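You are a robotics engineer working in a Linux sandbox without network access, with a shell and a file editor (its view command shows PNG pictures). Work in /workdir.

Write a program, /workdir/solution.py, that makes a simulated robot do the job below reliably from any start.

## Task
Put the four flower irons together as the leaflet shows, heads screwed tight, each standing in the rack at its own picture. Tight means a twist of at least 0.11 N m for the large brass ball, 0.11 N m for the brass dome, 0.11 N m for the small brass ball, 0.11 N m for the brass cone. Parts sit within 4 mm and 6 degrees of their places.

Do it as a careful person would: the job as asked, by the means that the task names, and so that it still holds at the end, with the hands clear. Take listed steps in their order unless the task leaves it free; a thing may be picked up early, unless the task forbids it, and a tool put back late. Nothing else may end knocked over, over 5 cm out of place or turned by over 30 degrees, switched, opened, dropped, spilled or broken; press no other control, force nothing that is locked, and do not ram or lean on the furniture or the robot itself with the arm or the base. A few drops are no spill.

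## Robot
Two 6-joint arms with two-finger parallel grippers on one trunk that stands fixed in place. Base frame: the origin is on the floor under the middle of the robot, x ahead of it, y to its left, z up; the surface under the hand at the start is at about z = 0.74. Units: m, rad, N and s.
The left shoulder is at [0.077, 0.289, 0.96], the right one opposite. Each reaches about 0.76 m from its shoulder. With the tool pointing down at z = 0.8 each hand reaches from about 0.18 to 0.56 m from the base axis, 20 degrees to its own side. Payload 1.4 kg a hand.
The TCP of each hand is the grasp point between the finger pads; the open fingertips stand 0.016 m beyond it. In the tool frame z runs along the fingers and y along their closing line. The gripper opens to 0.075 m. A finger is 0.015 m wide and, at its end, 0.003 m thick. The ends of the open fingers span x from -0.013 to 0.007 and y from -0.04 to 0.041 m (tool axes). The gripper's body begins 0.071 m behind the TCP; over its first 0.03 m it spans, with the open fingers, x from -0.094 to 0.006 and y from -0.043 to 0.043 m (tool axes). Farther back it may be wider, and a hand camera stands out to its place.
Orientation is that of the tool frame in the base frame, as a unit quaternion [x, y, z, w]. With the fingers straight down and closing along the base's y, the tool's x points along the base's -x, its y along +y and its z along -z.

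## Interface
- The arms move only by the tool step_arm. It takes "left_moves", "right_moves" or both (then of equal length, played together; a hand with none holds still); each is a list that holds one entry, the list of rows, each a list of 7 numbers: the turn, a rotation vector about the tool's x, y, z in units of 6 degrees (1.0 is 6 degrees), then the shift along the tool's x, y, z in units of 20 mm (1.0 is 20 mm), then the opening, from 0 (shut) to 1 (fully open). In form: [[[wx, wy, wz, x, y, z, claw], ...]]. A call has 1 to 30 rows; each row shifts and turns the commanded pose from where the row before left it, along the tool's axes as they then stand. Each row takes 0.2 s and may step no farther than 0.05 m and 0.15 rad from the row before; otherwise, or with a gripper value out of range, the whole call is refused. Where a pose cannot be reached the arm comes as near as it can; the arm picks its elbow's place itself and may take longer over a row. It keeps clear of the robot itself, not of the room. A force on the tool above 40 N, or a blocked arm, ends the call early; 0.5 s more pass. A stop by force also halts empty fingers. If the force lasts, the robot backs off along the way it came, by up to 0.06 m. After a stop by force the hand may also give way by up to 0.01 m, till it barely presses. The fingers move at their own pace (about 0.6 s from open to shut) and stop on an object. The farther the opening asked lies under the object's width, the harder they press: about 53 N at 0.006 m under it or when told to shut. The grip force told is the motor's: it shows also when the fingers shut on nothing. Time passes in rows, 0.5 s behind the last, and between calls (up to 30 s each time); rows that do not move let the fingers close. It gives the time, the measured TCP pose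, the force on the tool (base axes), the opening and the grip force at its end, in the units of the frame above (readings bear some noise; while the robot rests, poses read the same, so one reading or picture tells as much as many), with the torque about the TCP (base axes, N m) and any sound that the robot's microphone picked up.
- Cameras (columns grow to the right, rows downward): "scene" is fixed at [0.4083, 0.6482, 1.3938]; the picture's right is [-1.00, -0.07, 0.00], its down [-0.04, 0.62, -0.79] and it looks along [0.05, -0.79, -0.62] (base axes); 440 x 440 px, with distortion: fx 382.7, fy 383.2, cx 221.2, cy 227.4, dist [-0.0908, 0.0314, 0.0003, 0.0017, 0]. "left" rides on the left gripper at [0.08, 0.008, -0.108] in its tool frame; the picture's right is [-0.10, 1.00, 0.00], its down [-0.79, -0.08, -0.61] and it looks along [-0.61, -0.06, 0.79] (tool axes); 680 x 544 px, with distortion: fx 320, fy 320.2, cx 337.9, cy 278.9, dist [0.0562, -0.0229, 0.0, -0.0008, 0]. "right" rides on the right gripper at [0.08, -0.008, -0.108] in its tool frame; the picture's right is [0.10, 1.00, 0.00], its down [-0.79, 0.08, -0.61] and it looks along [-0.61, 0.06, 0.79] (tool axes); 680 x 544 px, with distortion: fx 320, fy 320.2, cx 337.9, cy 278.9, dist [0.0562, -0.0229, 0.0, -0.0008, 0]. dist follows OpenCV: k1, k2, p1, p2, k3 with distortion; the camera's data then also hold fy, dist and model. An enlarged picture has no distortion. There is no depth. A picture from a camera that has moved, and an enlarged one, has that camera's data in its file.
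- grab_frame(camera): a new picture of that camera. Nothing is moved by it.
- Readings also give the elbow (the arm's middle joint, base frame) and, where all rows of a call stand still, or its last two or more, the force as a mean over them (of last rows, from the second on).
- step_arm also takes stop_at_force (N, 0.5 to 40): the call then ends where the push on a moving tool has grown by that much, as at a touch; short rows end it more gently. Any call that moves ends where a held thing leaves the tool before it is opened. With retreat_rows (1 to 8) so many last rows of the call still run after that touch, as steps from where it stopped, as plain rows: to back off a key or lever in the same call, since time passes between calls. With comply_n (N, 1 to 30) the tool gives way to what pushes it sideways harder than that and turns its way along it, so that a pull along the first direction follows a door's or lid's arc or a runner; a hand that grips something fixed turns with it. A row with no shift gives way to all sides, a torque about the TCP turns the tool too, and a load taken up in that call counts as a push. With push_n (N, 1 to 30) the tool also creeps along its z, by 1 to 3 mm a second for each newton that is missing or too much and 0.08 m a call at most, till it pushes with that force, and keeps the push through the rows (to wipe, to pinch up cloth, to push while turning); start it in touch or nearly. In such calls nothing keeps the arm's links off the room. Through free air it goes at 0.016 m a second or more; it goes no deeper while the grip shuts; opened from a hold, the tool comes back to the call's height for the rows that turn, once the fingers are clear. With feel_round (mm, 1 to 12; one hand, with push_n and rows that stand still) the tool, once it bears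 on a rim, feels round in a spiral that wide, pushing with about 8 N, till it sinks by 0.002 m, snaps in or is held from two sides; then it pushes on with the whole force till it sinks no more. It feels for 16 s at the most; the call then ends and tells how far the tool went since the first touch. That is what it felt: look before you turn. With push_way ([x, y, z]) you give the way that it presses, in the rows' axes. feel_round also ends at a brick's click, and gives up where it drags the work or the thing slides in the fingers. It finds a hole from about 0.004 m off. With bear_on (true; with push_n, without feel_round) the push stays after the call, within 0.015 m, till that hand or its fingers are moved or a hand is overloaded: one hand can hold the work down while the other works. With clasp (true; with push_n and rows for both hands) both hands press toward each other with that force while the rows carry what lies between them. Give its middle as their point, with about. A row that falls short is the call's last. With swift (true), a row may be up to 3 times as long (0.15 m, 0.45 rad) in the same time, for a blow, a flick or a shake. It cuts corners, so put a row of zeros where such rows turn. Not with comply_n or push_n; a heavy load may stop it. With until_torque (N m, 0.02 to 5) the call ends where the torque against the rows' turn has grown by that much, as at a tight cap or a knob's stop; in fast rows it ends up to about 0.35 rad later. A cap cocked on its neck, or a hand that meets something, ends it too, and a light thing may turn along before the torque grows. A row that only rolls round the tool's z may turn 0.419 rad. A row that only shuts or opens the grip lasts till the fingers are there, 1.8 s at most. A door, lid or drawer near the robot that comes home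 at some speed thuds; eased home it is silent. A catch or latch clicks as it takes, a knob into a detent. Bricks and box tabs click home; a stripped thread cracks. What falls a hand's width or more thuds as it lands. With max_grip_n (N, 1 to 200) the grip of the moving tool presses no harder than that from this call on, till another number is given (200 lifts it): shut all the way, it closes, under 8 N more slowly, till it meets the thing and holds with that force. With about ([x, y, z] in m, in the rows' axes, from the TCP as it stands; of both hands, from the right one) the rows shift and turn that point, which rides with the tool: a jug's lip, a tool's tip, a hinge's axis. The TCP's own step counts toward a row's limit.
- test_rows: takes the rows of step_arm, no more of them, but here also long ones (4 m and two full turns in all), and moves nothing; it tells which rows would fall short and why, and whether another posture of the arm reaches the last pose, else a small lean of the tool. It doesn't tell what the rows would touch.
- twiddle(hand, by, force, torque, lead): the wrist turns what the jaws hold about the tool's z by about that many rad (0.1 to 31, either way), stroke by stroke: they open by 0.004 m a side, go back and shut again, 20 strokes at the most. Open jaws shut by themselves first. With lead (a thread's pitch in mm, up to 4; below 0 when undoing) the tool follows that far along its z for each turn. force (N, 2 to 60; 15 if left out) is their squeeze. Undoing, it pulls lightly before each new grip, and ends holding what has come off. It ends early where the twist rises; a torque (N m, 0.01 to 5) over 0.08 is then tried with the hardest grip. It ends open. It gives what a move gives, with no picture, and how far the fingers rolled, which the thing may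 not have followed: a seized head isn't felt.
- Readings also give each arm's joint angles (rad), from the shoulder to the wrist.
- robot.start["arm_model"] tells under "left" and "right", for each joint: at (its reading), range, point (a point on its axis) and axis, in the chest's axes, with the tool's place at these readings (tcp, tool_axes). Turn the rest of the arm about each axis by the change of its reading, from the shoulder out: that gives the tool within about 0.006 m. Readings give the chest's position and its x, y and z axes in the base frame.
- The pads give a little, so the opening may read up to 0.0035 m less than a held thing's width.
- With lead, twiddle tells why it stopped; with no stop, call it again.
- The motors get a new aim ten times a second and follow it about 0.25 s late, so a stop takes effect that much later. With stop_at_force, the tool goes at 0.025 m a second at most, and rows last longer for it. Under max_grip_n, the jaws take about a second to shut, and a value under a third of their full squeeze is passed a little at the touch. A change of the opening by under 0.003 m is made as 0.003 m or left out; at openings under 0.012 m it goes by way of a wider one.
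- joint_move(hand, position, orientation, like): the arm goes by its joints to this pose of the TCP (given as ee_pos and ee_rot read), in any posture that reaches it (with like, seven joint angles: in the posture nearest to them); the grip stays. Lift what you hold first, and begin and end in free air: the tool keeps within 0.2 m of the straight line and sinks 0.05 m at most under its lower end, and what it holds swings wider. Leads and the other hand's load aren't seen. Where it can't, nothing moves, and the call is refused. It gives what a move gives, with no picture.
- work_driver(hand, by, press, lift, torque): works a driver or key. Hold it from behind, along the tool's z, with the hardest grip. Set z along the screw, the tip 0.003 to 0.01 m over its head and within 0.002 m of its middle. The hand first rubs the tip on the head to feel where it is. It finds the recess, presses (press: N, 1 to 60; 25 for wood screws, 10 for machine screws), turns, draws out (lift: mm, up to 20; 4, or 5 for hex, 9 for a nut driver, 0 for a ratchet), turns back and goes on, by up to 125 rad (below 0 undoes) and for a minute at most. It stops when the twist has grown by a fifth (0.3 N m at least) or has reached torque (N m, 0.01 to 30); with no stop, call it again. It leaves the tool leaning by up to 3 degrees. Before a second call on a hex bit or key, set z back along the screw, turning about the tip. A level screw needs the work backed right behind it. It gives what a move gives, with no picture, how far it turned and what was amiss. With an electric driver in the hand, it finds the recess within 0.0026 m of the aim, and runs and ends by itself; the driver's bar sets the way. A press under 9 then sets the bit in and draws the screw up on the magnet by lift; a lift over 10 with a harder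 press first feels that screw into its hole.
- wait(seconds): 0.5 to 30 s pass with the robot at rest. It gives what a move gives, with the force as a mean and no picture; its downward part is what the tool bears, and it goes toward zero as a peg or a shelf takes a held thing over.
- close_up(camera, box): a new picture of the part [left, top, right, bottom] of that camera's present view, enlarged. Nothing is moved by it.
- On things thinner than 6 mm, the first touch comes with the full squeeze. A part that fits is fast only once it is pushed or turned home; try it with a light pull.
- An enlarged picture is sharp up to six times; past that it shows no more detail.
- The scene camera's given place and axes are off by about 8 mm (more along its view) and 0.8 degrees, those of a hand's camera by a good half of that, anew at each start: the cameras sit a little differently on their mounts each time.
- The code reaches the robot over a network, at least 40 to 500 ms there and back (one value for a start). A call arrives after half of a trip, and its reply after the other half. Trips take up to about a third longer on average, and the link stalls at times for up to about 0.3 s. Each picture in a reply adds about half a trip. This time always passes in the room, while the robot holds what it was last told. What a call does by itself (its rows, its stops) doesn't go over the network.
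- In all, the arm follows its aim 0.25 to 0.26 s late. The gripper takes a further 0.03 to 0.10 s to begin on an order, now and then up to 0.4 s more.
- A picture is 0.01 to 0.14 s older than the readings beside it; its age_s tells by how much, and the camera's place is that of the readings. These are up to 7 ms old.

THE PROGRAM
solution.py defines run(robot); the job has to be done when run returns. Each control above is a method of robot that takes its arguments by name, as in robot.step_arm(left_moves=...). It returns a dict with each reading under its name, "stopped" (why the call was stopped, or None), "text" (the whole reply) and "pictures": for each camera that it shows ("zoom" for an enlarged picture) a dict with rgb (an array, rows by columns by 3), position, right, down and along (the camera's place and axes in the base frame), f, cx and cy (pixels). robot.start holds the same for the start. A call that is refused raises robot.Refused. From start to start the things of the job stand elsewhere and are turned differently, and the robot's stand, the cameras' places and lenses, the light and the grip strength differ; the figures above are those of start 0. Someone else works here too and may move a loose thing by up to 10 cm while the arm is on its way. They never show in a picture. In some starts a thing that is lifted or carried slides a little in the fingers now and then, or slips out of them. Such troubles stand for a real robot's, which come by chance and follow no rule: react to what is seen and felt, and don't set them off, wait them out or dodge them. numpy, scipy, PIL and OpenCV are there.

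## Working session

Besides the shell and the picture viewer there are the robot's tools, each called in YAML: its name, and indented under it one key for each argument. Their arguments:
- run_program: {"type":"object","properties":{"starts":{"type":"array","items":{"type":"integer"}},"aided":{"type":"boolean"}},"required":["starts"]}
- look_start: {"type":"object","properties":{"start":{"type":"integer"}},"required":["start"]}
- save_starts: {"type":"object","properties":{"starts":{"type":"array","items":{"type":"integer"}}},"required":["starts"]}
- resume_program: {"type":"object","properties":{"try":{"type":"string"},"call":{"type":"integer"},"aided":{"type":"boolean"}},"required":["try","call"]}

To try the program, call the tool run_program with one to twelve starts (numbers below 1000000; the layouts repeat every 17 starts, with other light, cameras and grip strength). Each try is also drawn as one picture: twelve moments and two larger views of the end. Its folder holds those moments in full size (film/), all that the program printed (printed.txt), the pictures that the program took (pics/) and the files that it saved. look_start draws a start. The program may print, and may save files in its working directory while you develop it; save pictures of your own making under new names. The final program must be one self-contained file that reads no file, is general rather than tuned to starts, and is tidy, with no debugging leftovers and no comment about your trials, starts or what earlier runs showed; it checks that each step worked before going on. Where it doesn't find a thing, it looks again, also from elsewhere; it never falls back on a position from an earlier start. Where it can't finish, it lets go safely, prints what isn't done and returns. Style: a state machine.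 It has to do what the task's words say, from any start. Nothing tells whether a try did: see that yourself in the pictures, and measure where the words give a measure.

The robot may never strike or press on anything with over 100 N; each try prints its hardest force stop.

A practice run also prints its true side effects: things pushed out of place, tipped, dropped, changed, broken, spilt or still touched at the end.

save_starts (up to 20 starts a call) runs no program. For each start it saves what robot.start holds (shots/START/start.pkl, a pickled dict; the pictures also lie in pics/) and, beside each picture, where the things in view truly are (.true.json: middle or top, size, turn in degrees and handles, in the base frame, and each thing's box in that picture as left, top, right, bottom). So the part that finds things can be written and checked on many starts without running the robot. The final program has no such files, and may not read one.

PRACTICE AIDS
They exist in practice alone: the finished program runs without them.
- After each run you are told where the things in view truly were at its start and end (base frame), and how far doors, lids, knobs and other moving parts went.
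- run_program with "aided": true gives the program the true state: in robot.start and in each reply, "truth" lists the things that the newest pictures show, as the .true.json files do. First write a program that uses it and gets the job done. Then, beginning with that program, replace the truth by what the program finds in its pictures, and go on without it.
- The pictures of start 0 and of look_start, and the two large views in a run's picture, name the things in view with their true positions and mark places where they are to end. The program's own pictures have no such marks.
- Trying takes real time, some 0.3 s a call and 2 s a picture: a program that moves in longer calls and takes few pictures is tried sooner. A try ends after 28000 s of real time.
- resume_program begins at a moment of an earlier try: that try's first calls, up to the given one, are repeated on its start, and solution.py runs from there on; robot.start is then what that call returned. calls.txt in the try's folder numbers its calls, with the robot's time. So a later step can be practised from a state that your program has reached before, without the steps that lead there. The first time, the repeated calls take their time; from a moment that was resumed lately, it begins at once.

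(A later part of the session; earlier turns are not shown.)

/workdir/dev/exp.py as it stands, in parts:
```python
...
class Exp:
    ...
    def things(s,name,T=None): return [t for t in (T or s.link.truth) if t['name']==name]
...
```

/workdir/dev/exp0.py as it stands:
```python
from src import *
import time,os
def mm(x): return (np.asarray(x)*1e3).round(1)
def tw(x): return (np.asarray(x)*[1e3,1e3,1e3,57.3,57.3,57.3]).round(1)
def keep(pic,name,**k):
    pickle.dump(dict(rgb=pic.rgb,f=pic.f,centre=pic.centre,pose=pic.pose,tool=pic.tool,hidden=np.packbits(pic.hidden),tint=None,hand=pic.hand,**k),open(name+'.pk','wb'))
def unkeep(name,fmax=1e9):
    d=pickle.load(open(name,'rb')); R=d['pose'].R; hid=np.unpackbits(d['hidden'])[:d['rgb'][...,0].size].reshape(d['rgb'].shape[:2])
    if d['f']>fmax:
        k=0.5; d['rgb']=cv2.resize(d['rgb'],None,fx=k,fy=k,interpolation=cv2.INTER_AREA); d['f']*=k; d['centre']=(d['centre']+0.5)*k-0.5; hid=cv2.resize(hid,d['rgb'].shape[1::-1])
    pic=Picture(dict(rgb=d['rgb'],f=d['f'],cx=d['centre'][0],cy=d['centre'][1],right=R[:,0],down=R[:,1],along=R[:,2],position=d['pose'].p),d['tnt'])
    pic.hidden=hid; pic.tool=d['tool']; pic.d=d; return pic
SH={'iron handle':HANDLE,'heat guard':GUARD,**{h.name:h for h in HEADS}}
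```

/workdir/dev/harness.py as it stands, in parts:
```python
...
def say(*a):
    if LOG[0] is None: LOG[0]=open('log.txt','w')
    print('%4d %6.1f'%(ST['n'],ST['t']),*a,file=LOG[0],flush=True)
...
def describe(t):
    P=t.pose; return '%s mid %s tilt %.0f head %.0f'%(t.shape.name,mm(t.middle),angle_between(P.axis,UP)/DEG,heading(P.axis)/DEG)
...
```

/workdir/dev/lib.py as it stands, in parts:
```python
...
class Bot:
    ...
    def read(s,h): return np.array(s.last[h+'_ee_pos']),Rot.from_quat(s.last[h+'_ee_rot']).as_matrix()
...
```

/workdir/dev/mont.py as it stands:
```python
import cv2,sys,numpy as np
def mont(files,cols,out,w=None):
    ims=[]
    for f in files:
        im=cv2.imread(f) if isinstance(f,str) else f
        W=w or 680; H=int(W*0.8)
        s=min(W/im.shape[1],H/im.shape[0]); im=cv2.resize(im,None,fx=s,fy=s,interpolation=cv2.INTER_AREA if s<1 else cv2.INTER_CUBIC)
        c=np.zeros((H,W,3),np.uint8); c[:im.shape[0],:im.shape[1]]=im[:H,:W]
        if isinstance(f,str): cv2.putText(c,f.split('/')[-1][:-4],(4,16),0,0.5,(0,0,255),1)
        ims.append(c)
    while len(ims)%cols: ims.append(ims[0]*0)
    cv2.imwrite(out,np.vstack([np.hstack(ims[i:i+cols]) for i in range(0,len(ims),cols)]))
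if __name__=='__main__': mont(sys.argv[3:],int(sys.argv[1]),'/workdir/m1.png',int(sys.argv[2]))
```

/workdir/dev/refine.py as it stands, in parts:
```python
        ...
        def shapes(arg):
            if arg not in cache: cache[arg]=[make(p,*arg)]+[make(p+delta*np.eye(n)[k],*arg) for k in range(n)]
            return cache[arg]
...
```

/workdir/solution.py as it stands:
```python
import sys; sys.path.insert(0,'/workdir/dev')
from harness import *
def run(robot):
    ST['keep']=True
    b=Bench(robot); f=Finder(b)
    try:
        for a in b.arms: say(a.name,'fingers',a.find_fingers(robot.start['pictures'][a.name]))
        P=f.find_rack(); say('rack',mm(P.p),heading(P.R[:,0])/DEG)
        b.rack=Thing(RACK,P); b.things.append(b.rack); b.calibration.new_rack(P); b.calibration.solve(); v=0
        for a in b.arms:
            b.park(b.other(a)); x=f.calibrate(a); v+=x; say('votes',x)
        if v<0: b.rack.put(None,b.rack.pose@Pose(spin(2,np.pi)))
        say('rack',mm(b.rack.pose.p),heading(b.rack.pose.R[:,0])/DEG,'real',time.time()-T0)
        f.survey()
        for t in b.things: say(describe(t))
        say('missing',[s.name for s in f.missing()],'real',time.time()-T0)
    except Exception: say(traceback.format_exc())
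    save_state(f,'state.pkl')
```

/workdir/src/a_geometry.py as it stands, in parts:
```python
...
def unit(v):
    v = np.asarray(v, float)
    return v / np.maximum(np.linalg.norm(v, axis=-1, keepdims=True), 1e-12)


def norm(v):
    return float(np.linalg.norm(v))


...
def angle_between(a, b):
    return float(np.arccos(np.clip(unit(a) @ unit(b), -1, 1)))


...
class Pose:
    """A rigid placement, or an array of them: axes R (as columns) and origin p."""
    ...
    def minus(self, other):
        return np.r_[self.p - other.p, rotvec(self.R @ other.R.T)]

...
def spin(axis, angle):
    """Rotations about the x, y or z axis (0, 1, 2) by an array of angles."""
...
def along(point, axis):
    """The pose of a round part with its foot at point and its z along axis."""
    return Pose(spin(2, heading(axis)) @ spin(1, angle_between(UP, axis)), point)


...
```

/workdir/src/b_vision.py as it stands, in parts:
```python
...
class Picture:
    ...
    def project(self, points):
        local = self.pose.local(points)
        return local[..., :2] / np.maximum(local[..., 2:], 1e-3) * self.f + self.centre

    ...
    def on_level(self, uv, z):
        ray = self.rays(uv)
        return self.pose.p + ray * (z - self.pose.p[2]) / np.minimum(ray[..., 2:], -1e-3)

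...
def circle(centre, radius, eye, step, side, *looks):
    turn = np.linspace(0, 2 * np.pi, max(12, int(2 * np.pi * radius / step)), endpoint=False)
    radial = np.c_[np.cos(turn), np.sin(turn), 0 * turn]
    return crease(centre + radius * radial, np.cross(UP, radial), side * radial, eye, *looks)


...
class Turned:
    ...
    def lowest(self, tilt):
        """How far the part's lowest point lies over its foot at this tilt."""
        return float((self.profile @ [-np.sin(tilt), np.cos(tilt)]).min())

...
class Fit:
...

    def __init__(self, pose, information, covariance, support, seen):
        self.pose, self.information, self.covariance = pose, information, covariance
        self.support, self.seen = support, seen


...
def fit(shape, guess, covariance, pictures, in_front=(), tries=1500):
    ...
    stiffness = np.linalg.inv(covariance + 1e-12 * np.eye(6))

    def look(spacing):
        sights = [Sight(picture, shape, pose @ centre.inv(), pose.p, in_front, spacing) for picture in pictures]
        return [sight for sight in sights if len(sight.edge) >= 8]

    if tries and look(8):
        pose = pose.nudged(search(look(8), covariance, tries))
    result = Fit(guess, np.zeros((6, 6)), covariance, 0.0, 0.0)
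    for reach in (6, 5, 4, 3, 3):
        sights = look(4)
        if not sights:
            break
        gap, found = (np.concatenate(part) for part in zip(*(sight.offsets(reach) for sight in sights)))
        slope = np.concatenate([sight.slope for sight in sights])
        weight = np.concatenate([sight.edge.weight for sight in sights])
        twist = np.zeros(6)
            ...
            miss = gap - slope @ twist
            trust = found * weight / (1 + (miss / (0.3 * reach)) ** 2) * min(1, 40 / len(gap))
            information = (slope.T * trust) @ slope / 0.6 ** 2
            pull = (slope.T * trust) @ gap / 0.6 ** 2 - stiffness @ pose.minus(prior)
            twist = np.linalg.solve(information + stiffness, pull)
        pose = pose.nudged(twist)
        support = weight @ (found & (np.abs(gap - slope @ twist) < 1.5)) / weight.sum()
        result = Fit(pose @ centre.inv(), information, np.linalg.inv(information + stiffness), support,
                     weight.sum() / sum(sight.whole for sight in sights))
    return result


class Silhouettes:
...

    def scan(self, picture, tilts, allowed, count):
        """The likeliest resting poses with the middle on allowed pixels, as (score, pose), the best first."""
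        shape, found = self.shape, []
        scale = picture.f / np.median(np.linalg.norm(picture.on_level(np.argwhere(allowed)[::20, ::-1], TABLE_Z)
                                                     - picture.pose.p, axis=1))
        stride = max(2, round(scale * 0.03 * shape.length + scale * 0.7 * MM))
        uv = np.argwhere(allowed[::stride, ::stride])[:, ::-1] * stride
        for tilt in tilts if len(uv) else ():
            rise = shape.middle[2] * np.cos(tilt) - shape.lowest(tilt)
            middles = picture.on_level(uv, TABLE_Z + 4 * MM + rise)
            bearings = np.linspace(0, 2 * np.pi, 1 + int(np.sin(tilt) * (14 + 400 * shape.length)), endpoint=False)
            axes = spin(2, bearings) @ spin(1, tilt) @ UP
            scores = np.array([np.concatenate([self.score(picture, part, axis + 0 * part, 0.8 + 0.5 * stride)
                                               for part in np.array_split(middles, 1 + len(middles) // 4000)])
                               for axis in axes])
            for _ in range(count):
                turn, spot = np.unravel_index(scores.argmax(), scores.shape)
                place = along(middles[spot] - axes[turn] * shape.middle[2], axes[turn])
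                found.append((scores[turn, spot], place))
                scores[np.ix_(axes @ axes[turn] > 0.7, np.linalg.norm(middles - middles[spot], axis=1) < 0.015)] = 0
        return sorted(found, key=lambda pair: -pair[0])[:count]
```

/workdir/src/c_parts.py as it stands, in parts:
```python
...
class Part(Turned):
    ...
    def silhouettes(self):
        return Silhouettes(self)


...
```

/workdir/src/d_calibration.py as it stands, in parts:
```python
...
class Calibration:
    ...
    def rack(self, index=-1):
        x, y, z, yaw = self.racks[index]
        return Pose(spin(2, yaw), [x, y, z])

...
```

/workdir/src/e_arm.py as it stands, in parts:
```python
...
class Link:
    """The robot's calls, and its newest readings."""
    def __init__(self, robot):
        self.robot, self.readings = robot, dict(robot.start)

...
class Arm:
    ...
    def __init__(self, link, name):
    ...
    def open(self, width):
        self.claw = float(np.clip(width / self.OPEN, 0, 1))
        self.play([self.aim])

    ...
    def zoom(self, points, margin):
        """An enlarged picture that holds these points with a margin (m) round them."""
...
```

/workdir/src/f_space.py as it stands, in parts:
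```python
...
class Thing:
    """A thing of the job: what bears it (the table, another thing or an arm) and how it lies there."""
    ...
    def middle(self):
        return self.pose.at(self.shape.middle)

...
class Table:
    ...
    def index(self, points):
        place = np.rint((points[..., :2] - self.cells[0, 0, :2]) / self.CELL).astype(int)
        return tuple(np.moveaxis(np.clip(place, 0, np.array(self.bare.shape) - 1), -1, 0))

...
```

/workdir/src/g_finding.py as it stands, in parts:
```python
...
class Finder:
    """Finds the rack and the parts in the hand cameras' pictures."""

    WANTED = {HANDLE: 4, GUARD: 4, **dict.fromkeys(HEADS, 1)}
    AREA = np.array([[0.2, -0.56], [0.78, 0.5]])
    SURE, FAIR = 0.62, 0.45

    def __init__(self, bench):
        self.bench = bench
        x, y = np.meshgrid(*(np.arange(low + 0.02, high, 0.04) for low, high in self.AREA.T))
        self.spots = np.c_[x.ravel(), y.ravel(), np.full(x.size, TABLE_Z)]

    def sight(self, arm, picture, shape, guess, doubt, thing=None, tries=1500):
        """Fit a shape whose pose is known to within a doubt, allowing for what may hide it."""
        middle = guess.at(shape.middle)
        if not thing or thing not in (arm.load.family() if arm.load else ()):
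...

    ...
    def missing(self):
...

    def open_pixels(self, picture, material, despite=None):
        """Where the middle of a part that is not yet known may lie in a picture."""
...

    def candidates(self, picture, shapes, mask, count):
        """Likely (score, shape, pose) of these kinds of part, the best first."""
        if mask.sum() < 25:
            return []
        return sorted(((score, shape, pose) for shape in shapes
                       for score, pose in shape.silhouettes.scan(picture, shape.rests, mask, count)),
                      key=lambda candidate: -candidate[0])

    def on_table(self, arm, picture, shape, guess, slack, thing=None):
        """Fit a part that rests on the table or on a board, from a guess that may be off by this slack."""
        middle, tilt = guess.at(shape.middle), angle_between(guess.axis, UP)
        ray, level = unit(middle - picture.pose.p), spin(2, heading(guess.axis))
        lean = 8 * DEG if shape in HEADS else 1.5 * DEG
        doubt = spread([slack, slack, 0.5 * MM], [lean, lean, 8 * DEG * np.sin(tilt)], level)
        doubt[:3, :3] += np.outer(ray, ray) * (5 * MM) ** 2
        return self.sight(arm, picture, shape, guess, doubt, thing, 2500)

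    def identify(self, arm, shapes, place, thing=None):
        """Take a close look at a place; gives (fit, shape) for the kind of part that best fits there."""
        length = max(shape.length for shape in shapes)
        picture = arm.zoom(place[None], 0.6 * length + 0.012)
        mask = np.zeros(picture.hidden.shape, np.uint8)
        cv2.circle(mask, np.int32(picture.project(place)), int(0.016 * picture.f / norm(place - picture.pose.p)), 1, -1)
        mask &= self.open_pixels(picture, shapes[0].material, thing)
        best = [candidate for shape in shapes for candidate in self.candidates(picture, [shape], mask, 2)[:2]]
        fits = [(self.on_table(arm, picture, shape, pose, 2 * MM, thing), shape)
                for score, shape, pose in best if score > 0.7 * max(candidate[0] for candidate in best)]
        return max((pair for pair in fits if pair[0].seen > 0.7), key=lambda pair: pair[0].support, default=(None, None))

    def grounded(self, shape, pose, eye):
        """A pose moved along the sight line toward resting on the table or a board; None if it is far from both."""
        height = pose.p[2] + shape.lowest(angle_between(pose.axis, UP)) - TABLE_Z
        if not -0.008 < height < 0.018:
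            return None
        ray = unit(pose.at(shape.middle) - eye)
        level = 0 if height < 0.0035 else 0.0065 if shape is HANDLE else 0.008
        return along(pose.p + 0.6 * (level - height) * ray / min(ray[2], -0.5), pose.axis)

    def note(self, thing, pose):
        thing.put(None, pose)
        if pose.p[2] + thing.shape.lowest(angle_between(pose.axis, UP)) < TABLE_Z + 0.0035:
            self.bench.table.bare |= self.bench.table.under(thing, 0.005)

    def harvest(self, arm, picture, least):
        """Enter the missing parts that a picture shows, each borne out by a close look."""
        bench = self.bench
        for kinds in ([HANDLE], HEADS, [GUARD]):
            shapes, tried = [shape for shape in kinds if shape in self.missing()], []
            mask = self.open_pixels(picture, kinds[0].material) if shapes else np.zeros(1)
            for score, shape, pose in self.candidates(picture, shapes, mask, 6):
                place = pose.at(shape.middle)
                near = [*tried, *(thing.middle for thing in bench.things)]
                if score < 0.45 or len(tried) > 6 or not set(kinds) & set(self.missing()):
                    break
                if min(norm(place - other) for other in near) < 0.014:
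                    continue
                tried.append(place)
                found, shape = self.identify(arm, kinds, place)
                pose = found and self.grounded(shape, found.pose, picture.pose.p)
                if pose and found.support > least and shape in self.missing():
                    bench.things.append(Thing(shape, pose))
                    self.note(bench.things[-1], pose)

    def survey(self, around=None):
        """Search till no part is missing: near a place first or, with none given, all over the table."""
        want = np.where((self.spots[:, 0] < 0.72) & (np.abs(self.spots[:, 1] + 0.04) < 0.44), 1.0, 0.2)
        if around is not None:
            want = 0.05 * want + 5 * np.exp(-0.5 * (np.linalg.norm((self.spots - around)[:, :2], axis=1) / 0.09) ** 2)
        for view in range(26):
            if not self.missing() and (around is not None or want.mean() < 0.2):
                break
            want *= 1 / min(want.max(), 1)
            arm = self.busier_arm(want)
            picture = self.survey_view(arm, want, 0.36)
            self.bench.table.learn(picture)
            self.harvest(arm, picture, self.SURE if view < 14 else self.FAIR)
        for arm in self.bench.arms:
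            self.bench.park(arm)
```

```bash
cd /workdir && cat runs/024_start0/log.txt | cut -c1-170; cat runs/024_start0/printed.txt | tail -5
```

```text
   0    0.0 left fingers 0.8387096774193549
   0    0.0 right fingers 0.9166666666666666
   3    6.0 rack [594.    7.6 740. ] -85.5648101040339
   6   13.9     fit#1 l rack sup 0.97 seen 1.00 [  0.7 -22.1  -4.6  -1.2   2.8  -2.3]
   8   18.1     fit#2 l rack sup 0.98 seen 0.98 [-4.7 -4.5 -0.5 -1.1  0.4  0.5]
  10   21.9     fit#3 l rack sup 0.99 seen 0.91 [-0.1 -0.8  1.6 -0.2 -0.   0.2]
  12   26.9     fit#4 l rack sup 0.97 seen 0.82 [-0.5  0.  -1.2  0.2  0.2 -0.1]
  14   31.4     fit#5 l rack sup 0.94 seen 0.98 [-1.4 -1.9  0.1 -0.1  0.1  0. ]
  16   36.5     fit#6 l rack sup 0.98 seen 0.82 [ 1.4  0.6  1.4 -0.4 -0.1  0.1]
  18   40.7     fit#7 l rack sup 0.85 seen 0.79 [-2.5 -0.7 -0.9  0.2  0.2 -0.2]
  20   45.8     fit#8 l rack sup 0.94 seen 0.82 [ 0.  -1.5  0.6 -0.2  0.1  0. ]
  22   51.2     fit#9 l rack sup 0.95 seen 0.88 [-0.4  0.2 -0.2 -0.   0.1  0. ]
  22   51.2 votes 204.0
  25   59.5     fit#10 r rack sup 0.98 seen 1.00 [-4.5  2.9  1.3 -0.8 -1.5  3.2]
  27   63.5     fit#11 r rack sup 0.99 seen 0.90 [-4.2  4.5 -0.2  0.6  0.7  0.2]
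  29   68.8     fit#12 r rack sup 0.96 seen 0.86 [ 1.7 -0.1  3.3 -0.2 -0.3 -0.1]
  31   74.1     fit#13 r rack sup 1.00 seen 0.91 [ 0.8  0.8 -2.   0.1 -0.  -0.1]
  33   79.9     fit#14 r rack sup 0.98 seen 0.84 [ 1.   0.4  1.4  0.2 -0.2 -0. ]
  35   83.8     fit#15 r rack sup 0.91 seen 0.88 [-0.1 -0.5 -0.3 -0.   0.   0. ]
  37   89.6     fit#16 r rack sup 0.93 seen 0.69 [-0.4 -0.6 -1.7  0.1 -0.  -0.1]
  39   93.9     fit#17 r rack sup 0.97 seen 1.00 [-0.2  0.3  0.1 -0.  -0.   0.1]
  41   98.6     fit#18 r rack sup 0.94 seen 0.62 [-0.7  0.8  0.1  0.1  0.   0. ]
  41   98.6 votes 131.5
  41   98.6 rack [592.8 -15.8 740. ] -89.30960163833282 real 78.32359147071838
  44  103.7     fit#19 r handle sup 0.83 seen 1.00 [-2.  -1.9  2.3  0.   0.  -2.2]
  45  103.7     fit#20 r handle sup 0.84 seen 0.70 [-3.1 -4.5  3.7  0.5  2.8  0.8]
  49  103.7     fit#21 r large brass ball sup 0.55 seen 1.00 [-0.3 -0.8  0.1 -0.1 -2.6 -3.9]
  49  103.7     fit#22 r large brass ball sup 0.47 seen 1.00 [ 3.9  0.8 -9.9  3.9  1.9  0. ]
  49  103.7     fit#23 r brass dome sup 0.44 seen 1.00 [-2.4  0.2  8.3 10.  -8.2  0. ]
  49  103.7     fit#24 r brass dome sup 0.36 seen 1.00 [-4.9 -1.7 14.7 -1.9  0.7 -0.7]
  50  103.7     fit#25 r brass dome sup 0.69 seen 1.00 [ 3.3  2.8 -5.1 -0.1  0.4  0. ]
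  50  103.7     fit#26 r brass dome sup 0.28 seen 1.00 [-2.1 -2.2  3.9 -0.2  6.6  3.8]
  51  103.7     fit#27 r small brass ball sup 0.95 seen 1.00 [  2.6   3.  -13.8   5.4 -11.8   0. ]
  51  103.7     fit#28 r small brass ball sup 0.88 seen 1.00 [ 0.3  0.3 -1.9  0.2  0.6  5.7]
  52  103.7     fit#29 r brass cone sup 0.71 seen 1.00 [ 0.1  1.2 -3.  -1.2 -0.1  3.2]
  53  103.7     fit#30 r guard sup 0.79 seen 1.00 [ 0.5 -0.8 -5.7 -0.1  0.   0. ]
  54  103.7     fit#31 r guard sup 0.35 seen 1.00 [ 5.3 -2.9 -7.1 -1.8 -0.5 -7.4]
  54  103.7     fit#32 r guard sup 0.31 seen 1.00 [ 8.7  1.8 -7.4  1.6 -3.8 14.7]
  55  103.7     fit#33 r guard sup 0.68 seen 1.00 [-1.1  7.6  8.   1.8 -1.7  9.8]
  55  103.7     fit#34 r guard sup 0.28 seen 1.00 [  7.3  -5.7 -13.8   1.2  -1.5  -5.5]
  56  103.7     fit#35 r guard sup 0.26 seen 1.00 [ 1.1  0.3 -2.  -2.1  3.1 -1.9]
  56  103.7     fit#36 r guard sup 0.36 seen 1.00 [-0.9 -2.5  1.5 -0.1  2.2  5.1]
  59  122.3     fit#37 r handle sup 0.86 seen 0.94 [-3.9 -3.3  3.2  0.1  0.8 -1.2]
  59  122.3     fit#38 r handle sup 0.37 seen 0.91 [-3.9 -7.9 -0.4 -0.  -0.  10.8]
  60  122.3     fit#39 r handle sup 0.89 seen 0.86 [ 0.6 -3.   1.   0.3  1.6  0.1]
  60  122.3     fit#40 r handle sup 0.42 seen 0.87 [-1.1 -2.4  1.1 -0.1 -0.1  8.2]
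  61  122.3     fit#41 r brass dome sup 0.19 seen 1.00 [ 1.  -0.8  0.3  4.   0.7  9.1]
  61  122.3     fit#42 r small brass ball sup 0.23 seen 1.00 [ 3.8  2.6 -2.7  0.7 -0.6 -1.2]
  61  122.3     fit#43 r small brass ball sup 0.23 seen 1.00 [ 3.5  1.9 -1.3  6.6  4.8  1.8]
  61  122.3     fit#44 r brass cone sup 0.35 seen 1.00 [-3.9 -0.6 -1.6 -8.2 11.5  0.4]
  61  122.3     fit#45 r brass cone sup 0.25 seen 1.00 [-4.2  5.3 -2.8 -1.4 18.8  5.7]
  62  122.3     fit#46 r small brass ball sup 0.20 seen 1.00 [ 3.8  0.7 -1.6 -1.  -3.  -2.7]
  62  122.3     fit#47 r small brass ball sup 0.41 seen 1.00 [  1.3   1.   -3.7 -12.7  14.9  -4.3]
  62  122.3     fit#48 r brass cone sup 0.31 seen 1.00 [-3.   6.  -3.1  4.  11.2 17. ]
  62  122.3     fit#49 r brass cone sup 0.14 seen 1.00 [-1.  -3.5 -2.8  1.8  0.2 21. ]
  63  122.3     fit#50 r guard sup 0.57 seen 1.00 [ 1.2 -0.5 -0.7  0.2  2.3 -8.2]
  63  122.3     fit#51 r guard sup 0.53 seen 1.00 [-4.3 -1.9  0.4 -1.4  1.2 -6.7]
  64  122.3     fit#52 r guard sup 0.30 seen 1.00 [ 3.3  2.  -2.4 -0.9  1.5 -6.4]
  64  122.3     fit#53 r guard sup 0.27 seen 1.00 [-1.3 -2.3  0.8 -0.4 -0.4  2.1]
  65  122.3     fit#54 r guard sup 0.56 seen 1.00 [ 0.1 -1.2  0.2  0.1  2.4 -8.8]
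  66  122.3     fit#55 r guard sup 0.29 seen 0.81 [-1.7 -6.8  6.3  0.  -1.   3.6]
  66  122.3     fit#56 r guard sup 0.30 seen 0.83 [ -2.2  -7.2   7.8   4.1   2.8 -14.9]
  67  122.3     fit#57 r guard sup 0.36 seen 1.00 [ 1.2 -0.6  1.6 -0.2 -2.5  9.9]
  67  122.3     fit#58 r guard sup 0.29 seen 1.00 [ 1.   2.   0.2  2.6 -0.3 -9.4]
  68  122.3     fit#59 r guard sup 0.46 seen 0.81 [ 5.1 -0.8 -3.2  1.8 -2.1 -7.2]
  68  122.3     fit#60 r guard sup 0.29 seen 0.90 [ 3.1  2.1 -1.6  4.2 -0.7  0.3]
  71  139.6     fit#61 r guard sup 0.34 seen 1.00 [-1.2  5.2 -2.1  0.1 -0.2 -0.9]
  71  139.6     fit#62 r guard sup 0.38 seen 1.00 [ 0.1 -1.  -0.8 -2.6  1.   2.1]
  72  139.6     fit#63 r guard sup 0.26 seen 1.00 [ 0.3  7.  -4.2 -1.4  0.2 -1.9]
  72  139.6     fit#64 r guard sup 0.31 seen 1.00 [ 0.   0.4  0.1  1.5 -1.9 -0.2]
  73  139.6     fit#65 r guard sup 0.34 seen 1.00 [ 0.1 -4.6  3.3  0.2 -1.9  7.6]
  73  139.6     fit#66 r guard sup 0.30 seen 1.00 [ 0.3 -1.9  1.5  1.9  2.9 -0. ]
  74  139.6     fit#67 r guard sup 0.38 seen 1.00 [-1.9  2.8 -3.4 -0.9 -1.1 -4.3]
  74  139.6     fit#68 r guard sup 0.36 seen 1.00 [ -7.1   8.1 -11.4  -0.8  -0.5  -3.7]
  75  139.6     fit#69 r guard sup 0.28 seen 1.00 [ 3.9 -3.1  1.9 -0.3 -2.  -8.1]
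  75  139.6     fit#70 r guard sup 0.37 seen 1.00 [ 1.6  3.7 -6.1 -0.1  0.   0. ]
  76  139.6     fit#71 r guard sup 0.52 seen 1.00 [-2.5  4.2 -3.2 -0.1  4.4 -0.3]
  76  139.6     fit#72 r guard sup 0.27 seen 1.00 [-0.4  1.9 -0.5 -0.1 -0.5 -0.1]
  79  152.8     fit#73 r small brass ball sup 0.81 seen 1.00 [ 0.2  0.1 -1.2 -0.9 -0.  -7.7]
  79  152.8     fit#74 r small brass ball sup 0.54 seen 1.00 [ -4.6   5.9 -10.   19.9   4.6   0. ]
  80  152.8     fit#75 r large brass ball sup 0.62 seen 1.00 [-0.1 -0.   2.3 -0.6 -2.3 -4.8]
  80  152.8     fit#76 r large brass ball sup 0.62 seen 1.00 [-1.6  4.6 -9.4  1.7  2.8  0. ]
  80  152.8     fit#77 r brass dome sup 0.60 seen 1.00 [ 0.6 -5.7 14.1 10.8 18.2  0. ]
  80  152.8     fit#78 r brass dome sup 0.49 seen 1.00 [ 3.3 -7.3 18.2  0.3  8.1  2.8]
  81  152.8     fit#79 r guard sup 0.95 seen 1.00 [ 1.4 -1.2 -6.6 -0.1  0.3  0. ]
  82  152.8     fit#80 r guard sup 0.91 seen 1.00 [ 1.4  0.9 -6.9 -0.2  0.3  0. ]
 100  206.5 rack mid [592.8 -15.8 770. ] tilt 0 head 0
 100  206.5 handle mid [421.3  58.2 757.8] tilt 90 head -12
 100  206.5 handle mid [433.6 110.5 759.1] tilt 93 head -9
 100  206.5 brass dome mid [499.5 -37.9 754.2] tilt 0 head 13
 100  206.5 brass cone mid [394.7 -13.2 749.5] tilt 110 head -152
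 100  206.5 guard mid [ 330.4 -240.   756.3] tilt 0 head 83
 100  206.5 guard mid [ 482.7 -368.7  759.6] tilt 104 head -43
 100  206.5 handle mid [445.  162.7 758.3] tilt 91 head -11
 100  206.5 handle mid [457.7 217.1 757.7] tilt 92 head -10
 100  206.5 small brass ball mid [ 342.3 -169.4  750.2] tilt 84 head -146
 100  206.5 large brass ball mid [ 421.5 -184.6  759.3] tilt 3 head -32
 100  206.5 guard mid [ 593.2 -374.   755.9] tilt 0 head 13
 100  206.5 guard mid [ 615.2 -269.2  755.8] tilt 0 head 29
 100  206.5 missing [] real 178.4203028678894
```

```bash
cd /workdir && R=runs/024_start0; python3 dev/mont.py 5 380 $R/f00{21,22,25,27,28,29,30,33,50,54,71,73,75,76,77,79,20,37,47,59}.jpg
```

```text
(no output)
```

View /workdir/m1.png

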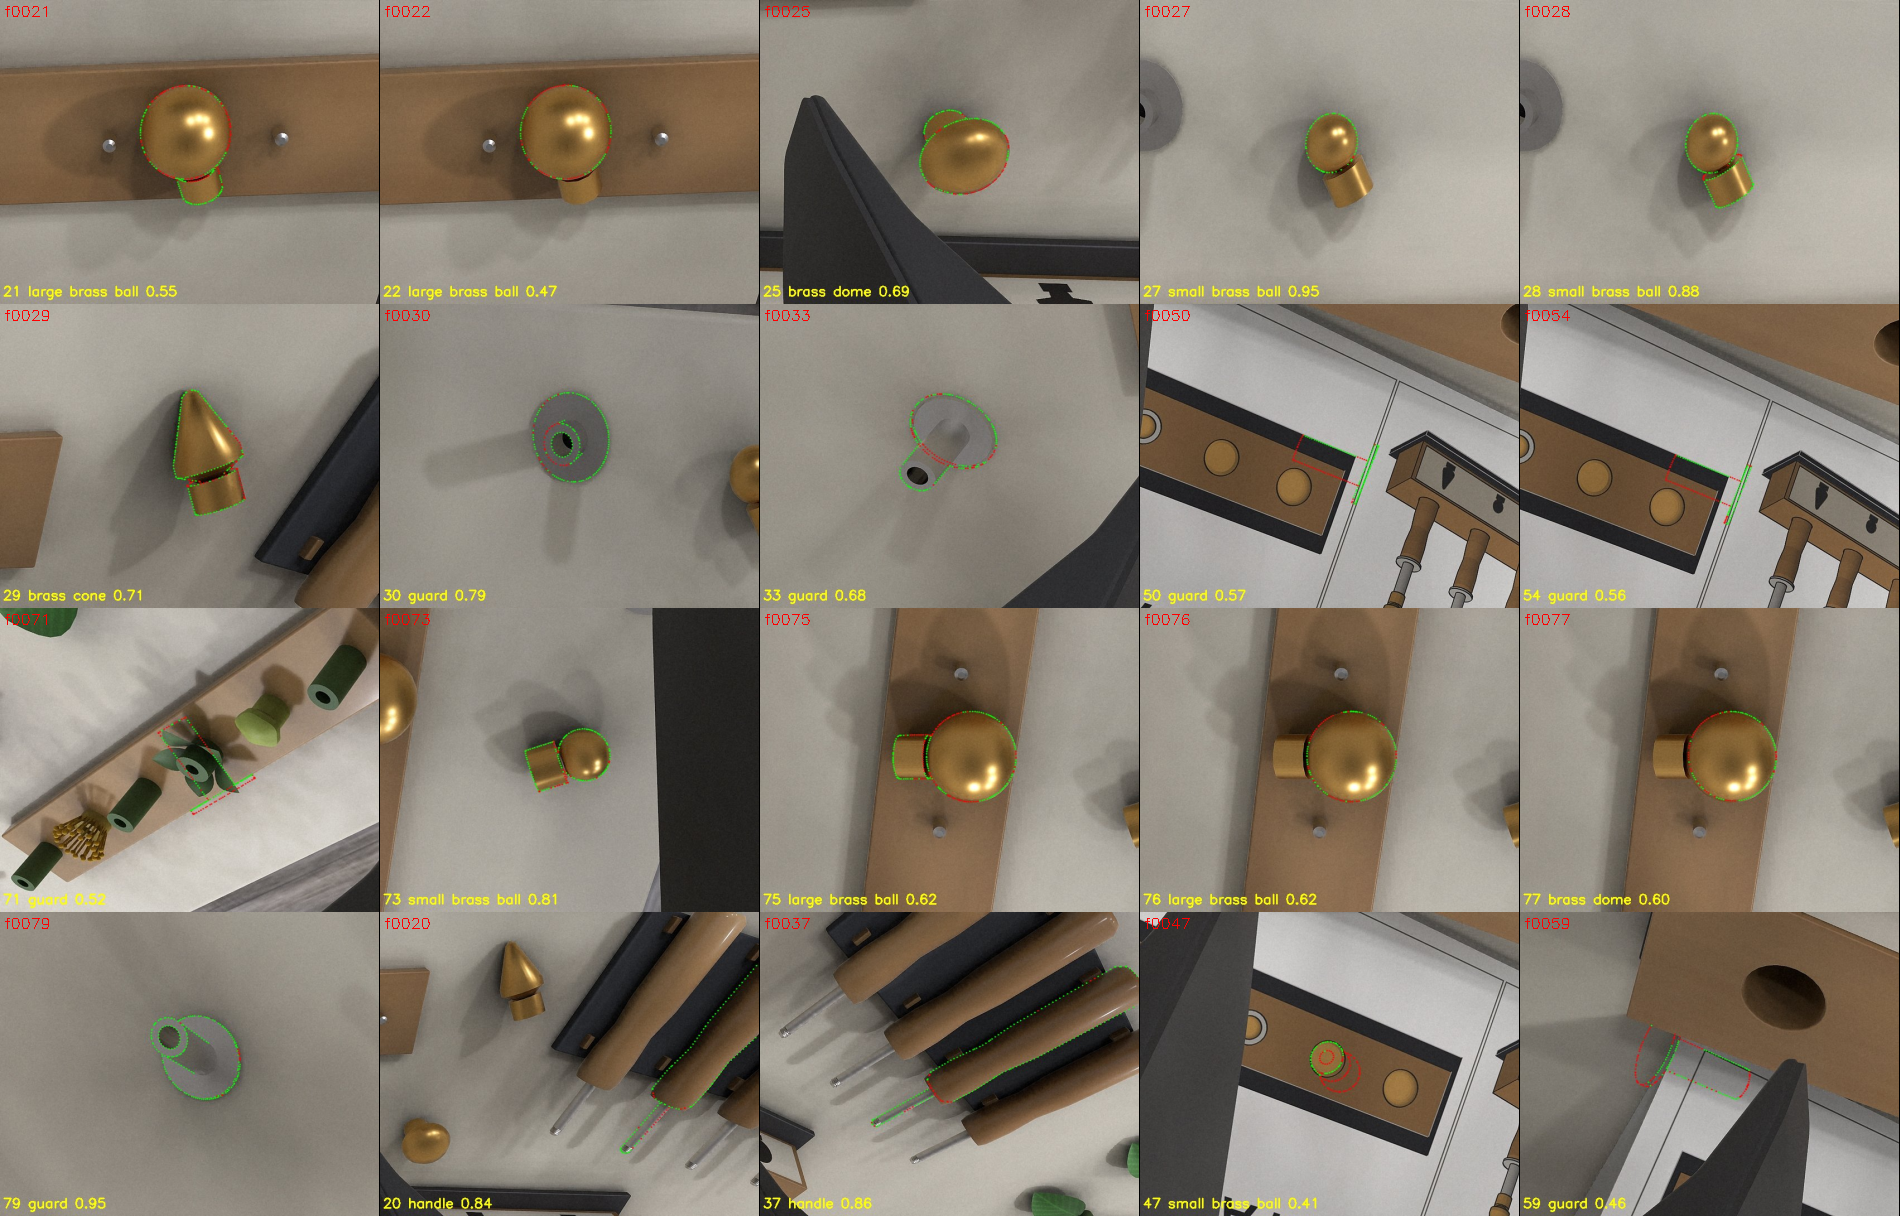

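```bash
cd /workdir && cat > dev/ed.py <<'E'
def sub(f,a,b,n=1):
    f=f if '/' in f else '/workdir/src/'+[x for x in __import__('os').listdir('/workdir/src') if x.startswith(f)][0]
    s=open(f).read(); assert s.count(a)>=1,(f,a[:80]); open(f,'w').write(s.replace(a,b,n))
def between(f,a,b,new):
    f=f if '/' in f else '/workdir/src/'+[x for x in __import__('os').listdir('/workdir/src') if x.startswith(f)][0]
    s=open(f).read(); i=s.index(a); j=s.index(b,i+len(a)) if b else len(s); open(f,'w').write(s[:i]+new+s[j:])
E
cd dev && python3 - <<'E'
from ed import *
sub('b','''    def __init__(self, pose, information, covariance, support, seen):
        self.pose, self.information, self.covariance = pose, information, covariance
        self.support, self.seen = support, seen
''','''    def __init__(self, pose, information, covariance, support=0.0, seen=0.0, size=0.0):
        self.pose, self.information, self.covariance = pose, information, covariance
        self.support, self.seen, self.merit = support, seen, size * (support - 0.4)
''')
sub('b','Fit(guess, np.zeros((6, 6)), covariance, 0.0, 0.0)','Fit(guess, np.zeros((6, 6)), covariance)')
sub('b','weight.sum() / sum(sight.whole for sight in sights))','weight.sum() / sum(sight.whole for sight in sights), weight.sum())')
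between('b','    def scan(self, picture, tilts',None,'''    def scan(self, picture, tilt, allowed, count):
        """The likeliest poses of the part at rest with its middle on allowed pixels, as (score, pose)."""
        shape, found = self.shape, []
        places = picture.on_level(np.argwhere(allowed)[:, ::-1], TABLE_Z)
        scale = picture.f / np.median(np.linalg.norm(places - picture.pose.p, axis=1))
        stride = max(2, round(scale * (0.02 * shape.length + 0.8 * MM)))
        rise = 4 * MM + shape.middle[2] * np.cos(tilt) - shape.lowest(tilt)
        middles = picture.on_level(np.argwhere(allowed[::stride, ::stride])[:, ::-1] * stride, TABLE_Z + rise)
        bearings = np.linspace(0, 2 * np.pi, 1 + int(np.sin(tilt) * (14 + 400 * shape.length)), endpoint=False)
        axes = spin(2, bearings) @ spin(1, tilt) @ UP
        scores = np.array([np.concatenate([self.score(picture, part, axis + 0 * part, 0.8 + 0.5 * stride)
                                           for part in np.array_split(middles, 1 + len(middles) // 4000)])
                           for axis in axes])
        for _ in range(count if len(middles) else 0):
            turn, spot = np.unravel_index(scores.argmax(), scores.shape)
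            found.append((scores[turn, spot], along(middles[spot] - axes[turn] * shape.middle[2], axes[turn])))
            scores[np.ix_(axes @ axes[turn] > 0.7, np.linalg.norm(middles - middles[spot], axis=1) < 0.015)] = 0
        return found
''')
sub('g','''    SURE, FAIR = 0.62, 0.45
''','''    SUPPORT = {"wood": 0.65, "grey": 0.68, "brass": 0.5}
''')
sub('g','''        self.bench = bench
''','''        self.bench, self.guard_down = bench, False
''')
between('g','    def candidates(','    def on_table(','''    def candidates(self, picture, shapes, mask, count):
        """Likely (score, shape, pose) of these kinds of part in each way that they rest, the best first."""
        if mask.sum() < 25:
            return []
        return sorted(((score, shape, pose) for shape in shapes
                       for tilt in shape.rests[:1 if shape is GUARD and not self.guard_down else None]
                       for score, pose in shape.silhouettes.scan(picture, tilt, mask, count)),
                      key=lambda candidate: -candidate[0])

''')
between('g','    def identify(','    def note(','''    def grounded(self, shape, pose, eye):
        """A pose moved along the sight line toward resting on the table or a board; None if it is far from both."""
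        height = pose.p[2] + shape.lowest(angle_between(pose.axis, UP)) - TABLE_Z
        if not -0.008 < height < 0.018:
            return None
        ray = unit(pose.at(shape.middle) - eye)
        level = 0 if height < 0.0035 else 0.0065 if shape is HANDLE else 0.008
        return along(pose.p + 0.6 * (level - height) * ray / min(ray[2], -0.5), pose.axis)

    def identify(self, arm, shapes, place, thing=None):
        """Take a close look at a place; gives the kind of part that best fits there, its pose and support."""
        length = max(shape.length for shape in shapes)
        picture = arm.zoom(place[None], 0.6 * length + 0.012)
        mask = np.zeros(picture.hidden.shape, np.uint8)
        cv2.circle(mask, np.int32(picture.project(place)), int(0.016 * picture.f / norm(place - picture.pose.p)), 1, -1)
        mask &= self.open_pixels(picture, shapes[0].material, thing)
        guesses = self.candidates(picture, shapes, mask, 1 if len(shapes) > 1 else 2)
        best, merit = (None, None, 0), 0
        for score, shape, guess in guesses[:6]:
            if score > max(0.7 * guesses[0][0], 0.3):
                found = self.on_table(arm, picture, shape, guess, 2 * MM, thing)
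                pose = self.grounded(shape, found.pose, picture.pose.p)
                if pose and found.seen > 0.7 and found.merit > merit:
                    best, merit = (shape, pose, found.support), found.merit
        return best

''')
between('g','''                found, shape = self.identify''','''    def survey(''','''                shape, pose, support = self.identify(arm, kinds, place)
                if shape in self.missing() and support > strictness * self.SUPPORT[shape.material]:
                    bench.things.append(Thing(shape, pose))
                    self.note(bench.things[-1], pose)

''')
sub('g','def harvest(self, arm, picture, least):','def harvest(self, arm, picture, strictness):')
sub('g','self.harvest(arm, picture, self.SURE if view < 14 else self.FAIR)','''self.guard_down |= view > 11
            self.harvest(arm, picture, 1 if view < 16 else 0.85)''')
E
cd .. && python3 - <<'E'
s=open('solution.py').read()
s=s.replace("        say('missing'","        check_things(b)\n        say('missing'").replace("        for t in b.things: say(describe(t))\n","")
open('solution.py','w').write(s)
open('dev/harness.py','a').write('''
ALL={}
_old_call=Link.call
def _call(s,name,**k):
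    r=_old_call(s,name,**k); note_truth(r.get('truth')); return r
Link.call=_call
def note_truth(T):
    for t in T or []:
        if t['name'] in SH or t['name']=='iron rack': ALL[(t['name'],round(t['centre'][0],2),round(t['centre'][1],2))]=t
def gauge(b):
    t=[t for t in ALL.values() if t['name']=='iron rack'][0]; P=b.rack.pose
    return P@Pose(spin(2,t['yaw']*DEG),t['centre'][:2]+[0.74]).inv()
def check_things(b):
    G=gauge(b); say('gauge',tw(G.minus(Pose())))
    for x in b.things[1:]:
        c=[t for t in ALL.values() if SH.get(t['name']) is x.shape]
        t=min(c,key=lambda t:norm(G.at(t['centre'])-x.middle))
        say('CHECK',describe(x),'err',mm(x.middle-G.at(t['centre'])),'true tilt',t['tilt'],'yaw',t['yaw'])
''')
E
```

```text
(no output)
```

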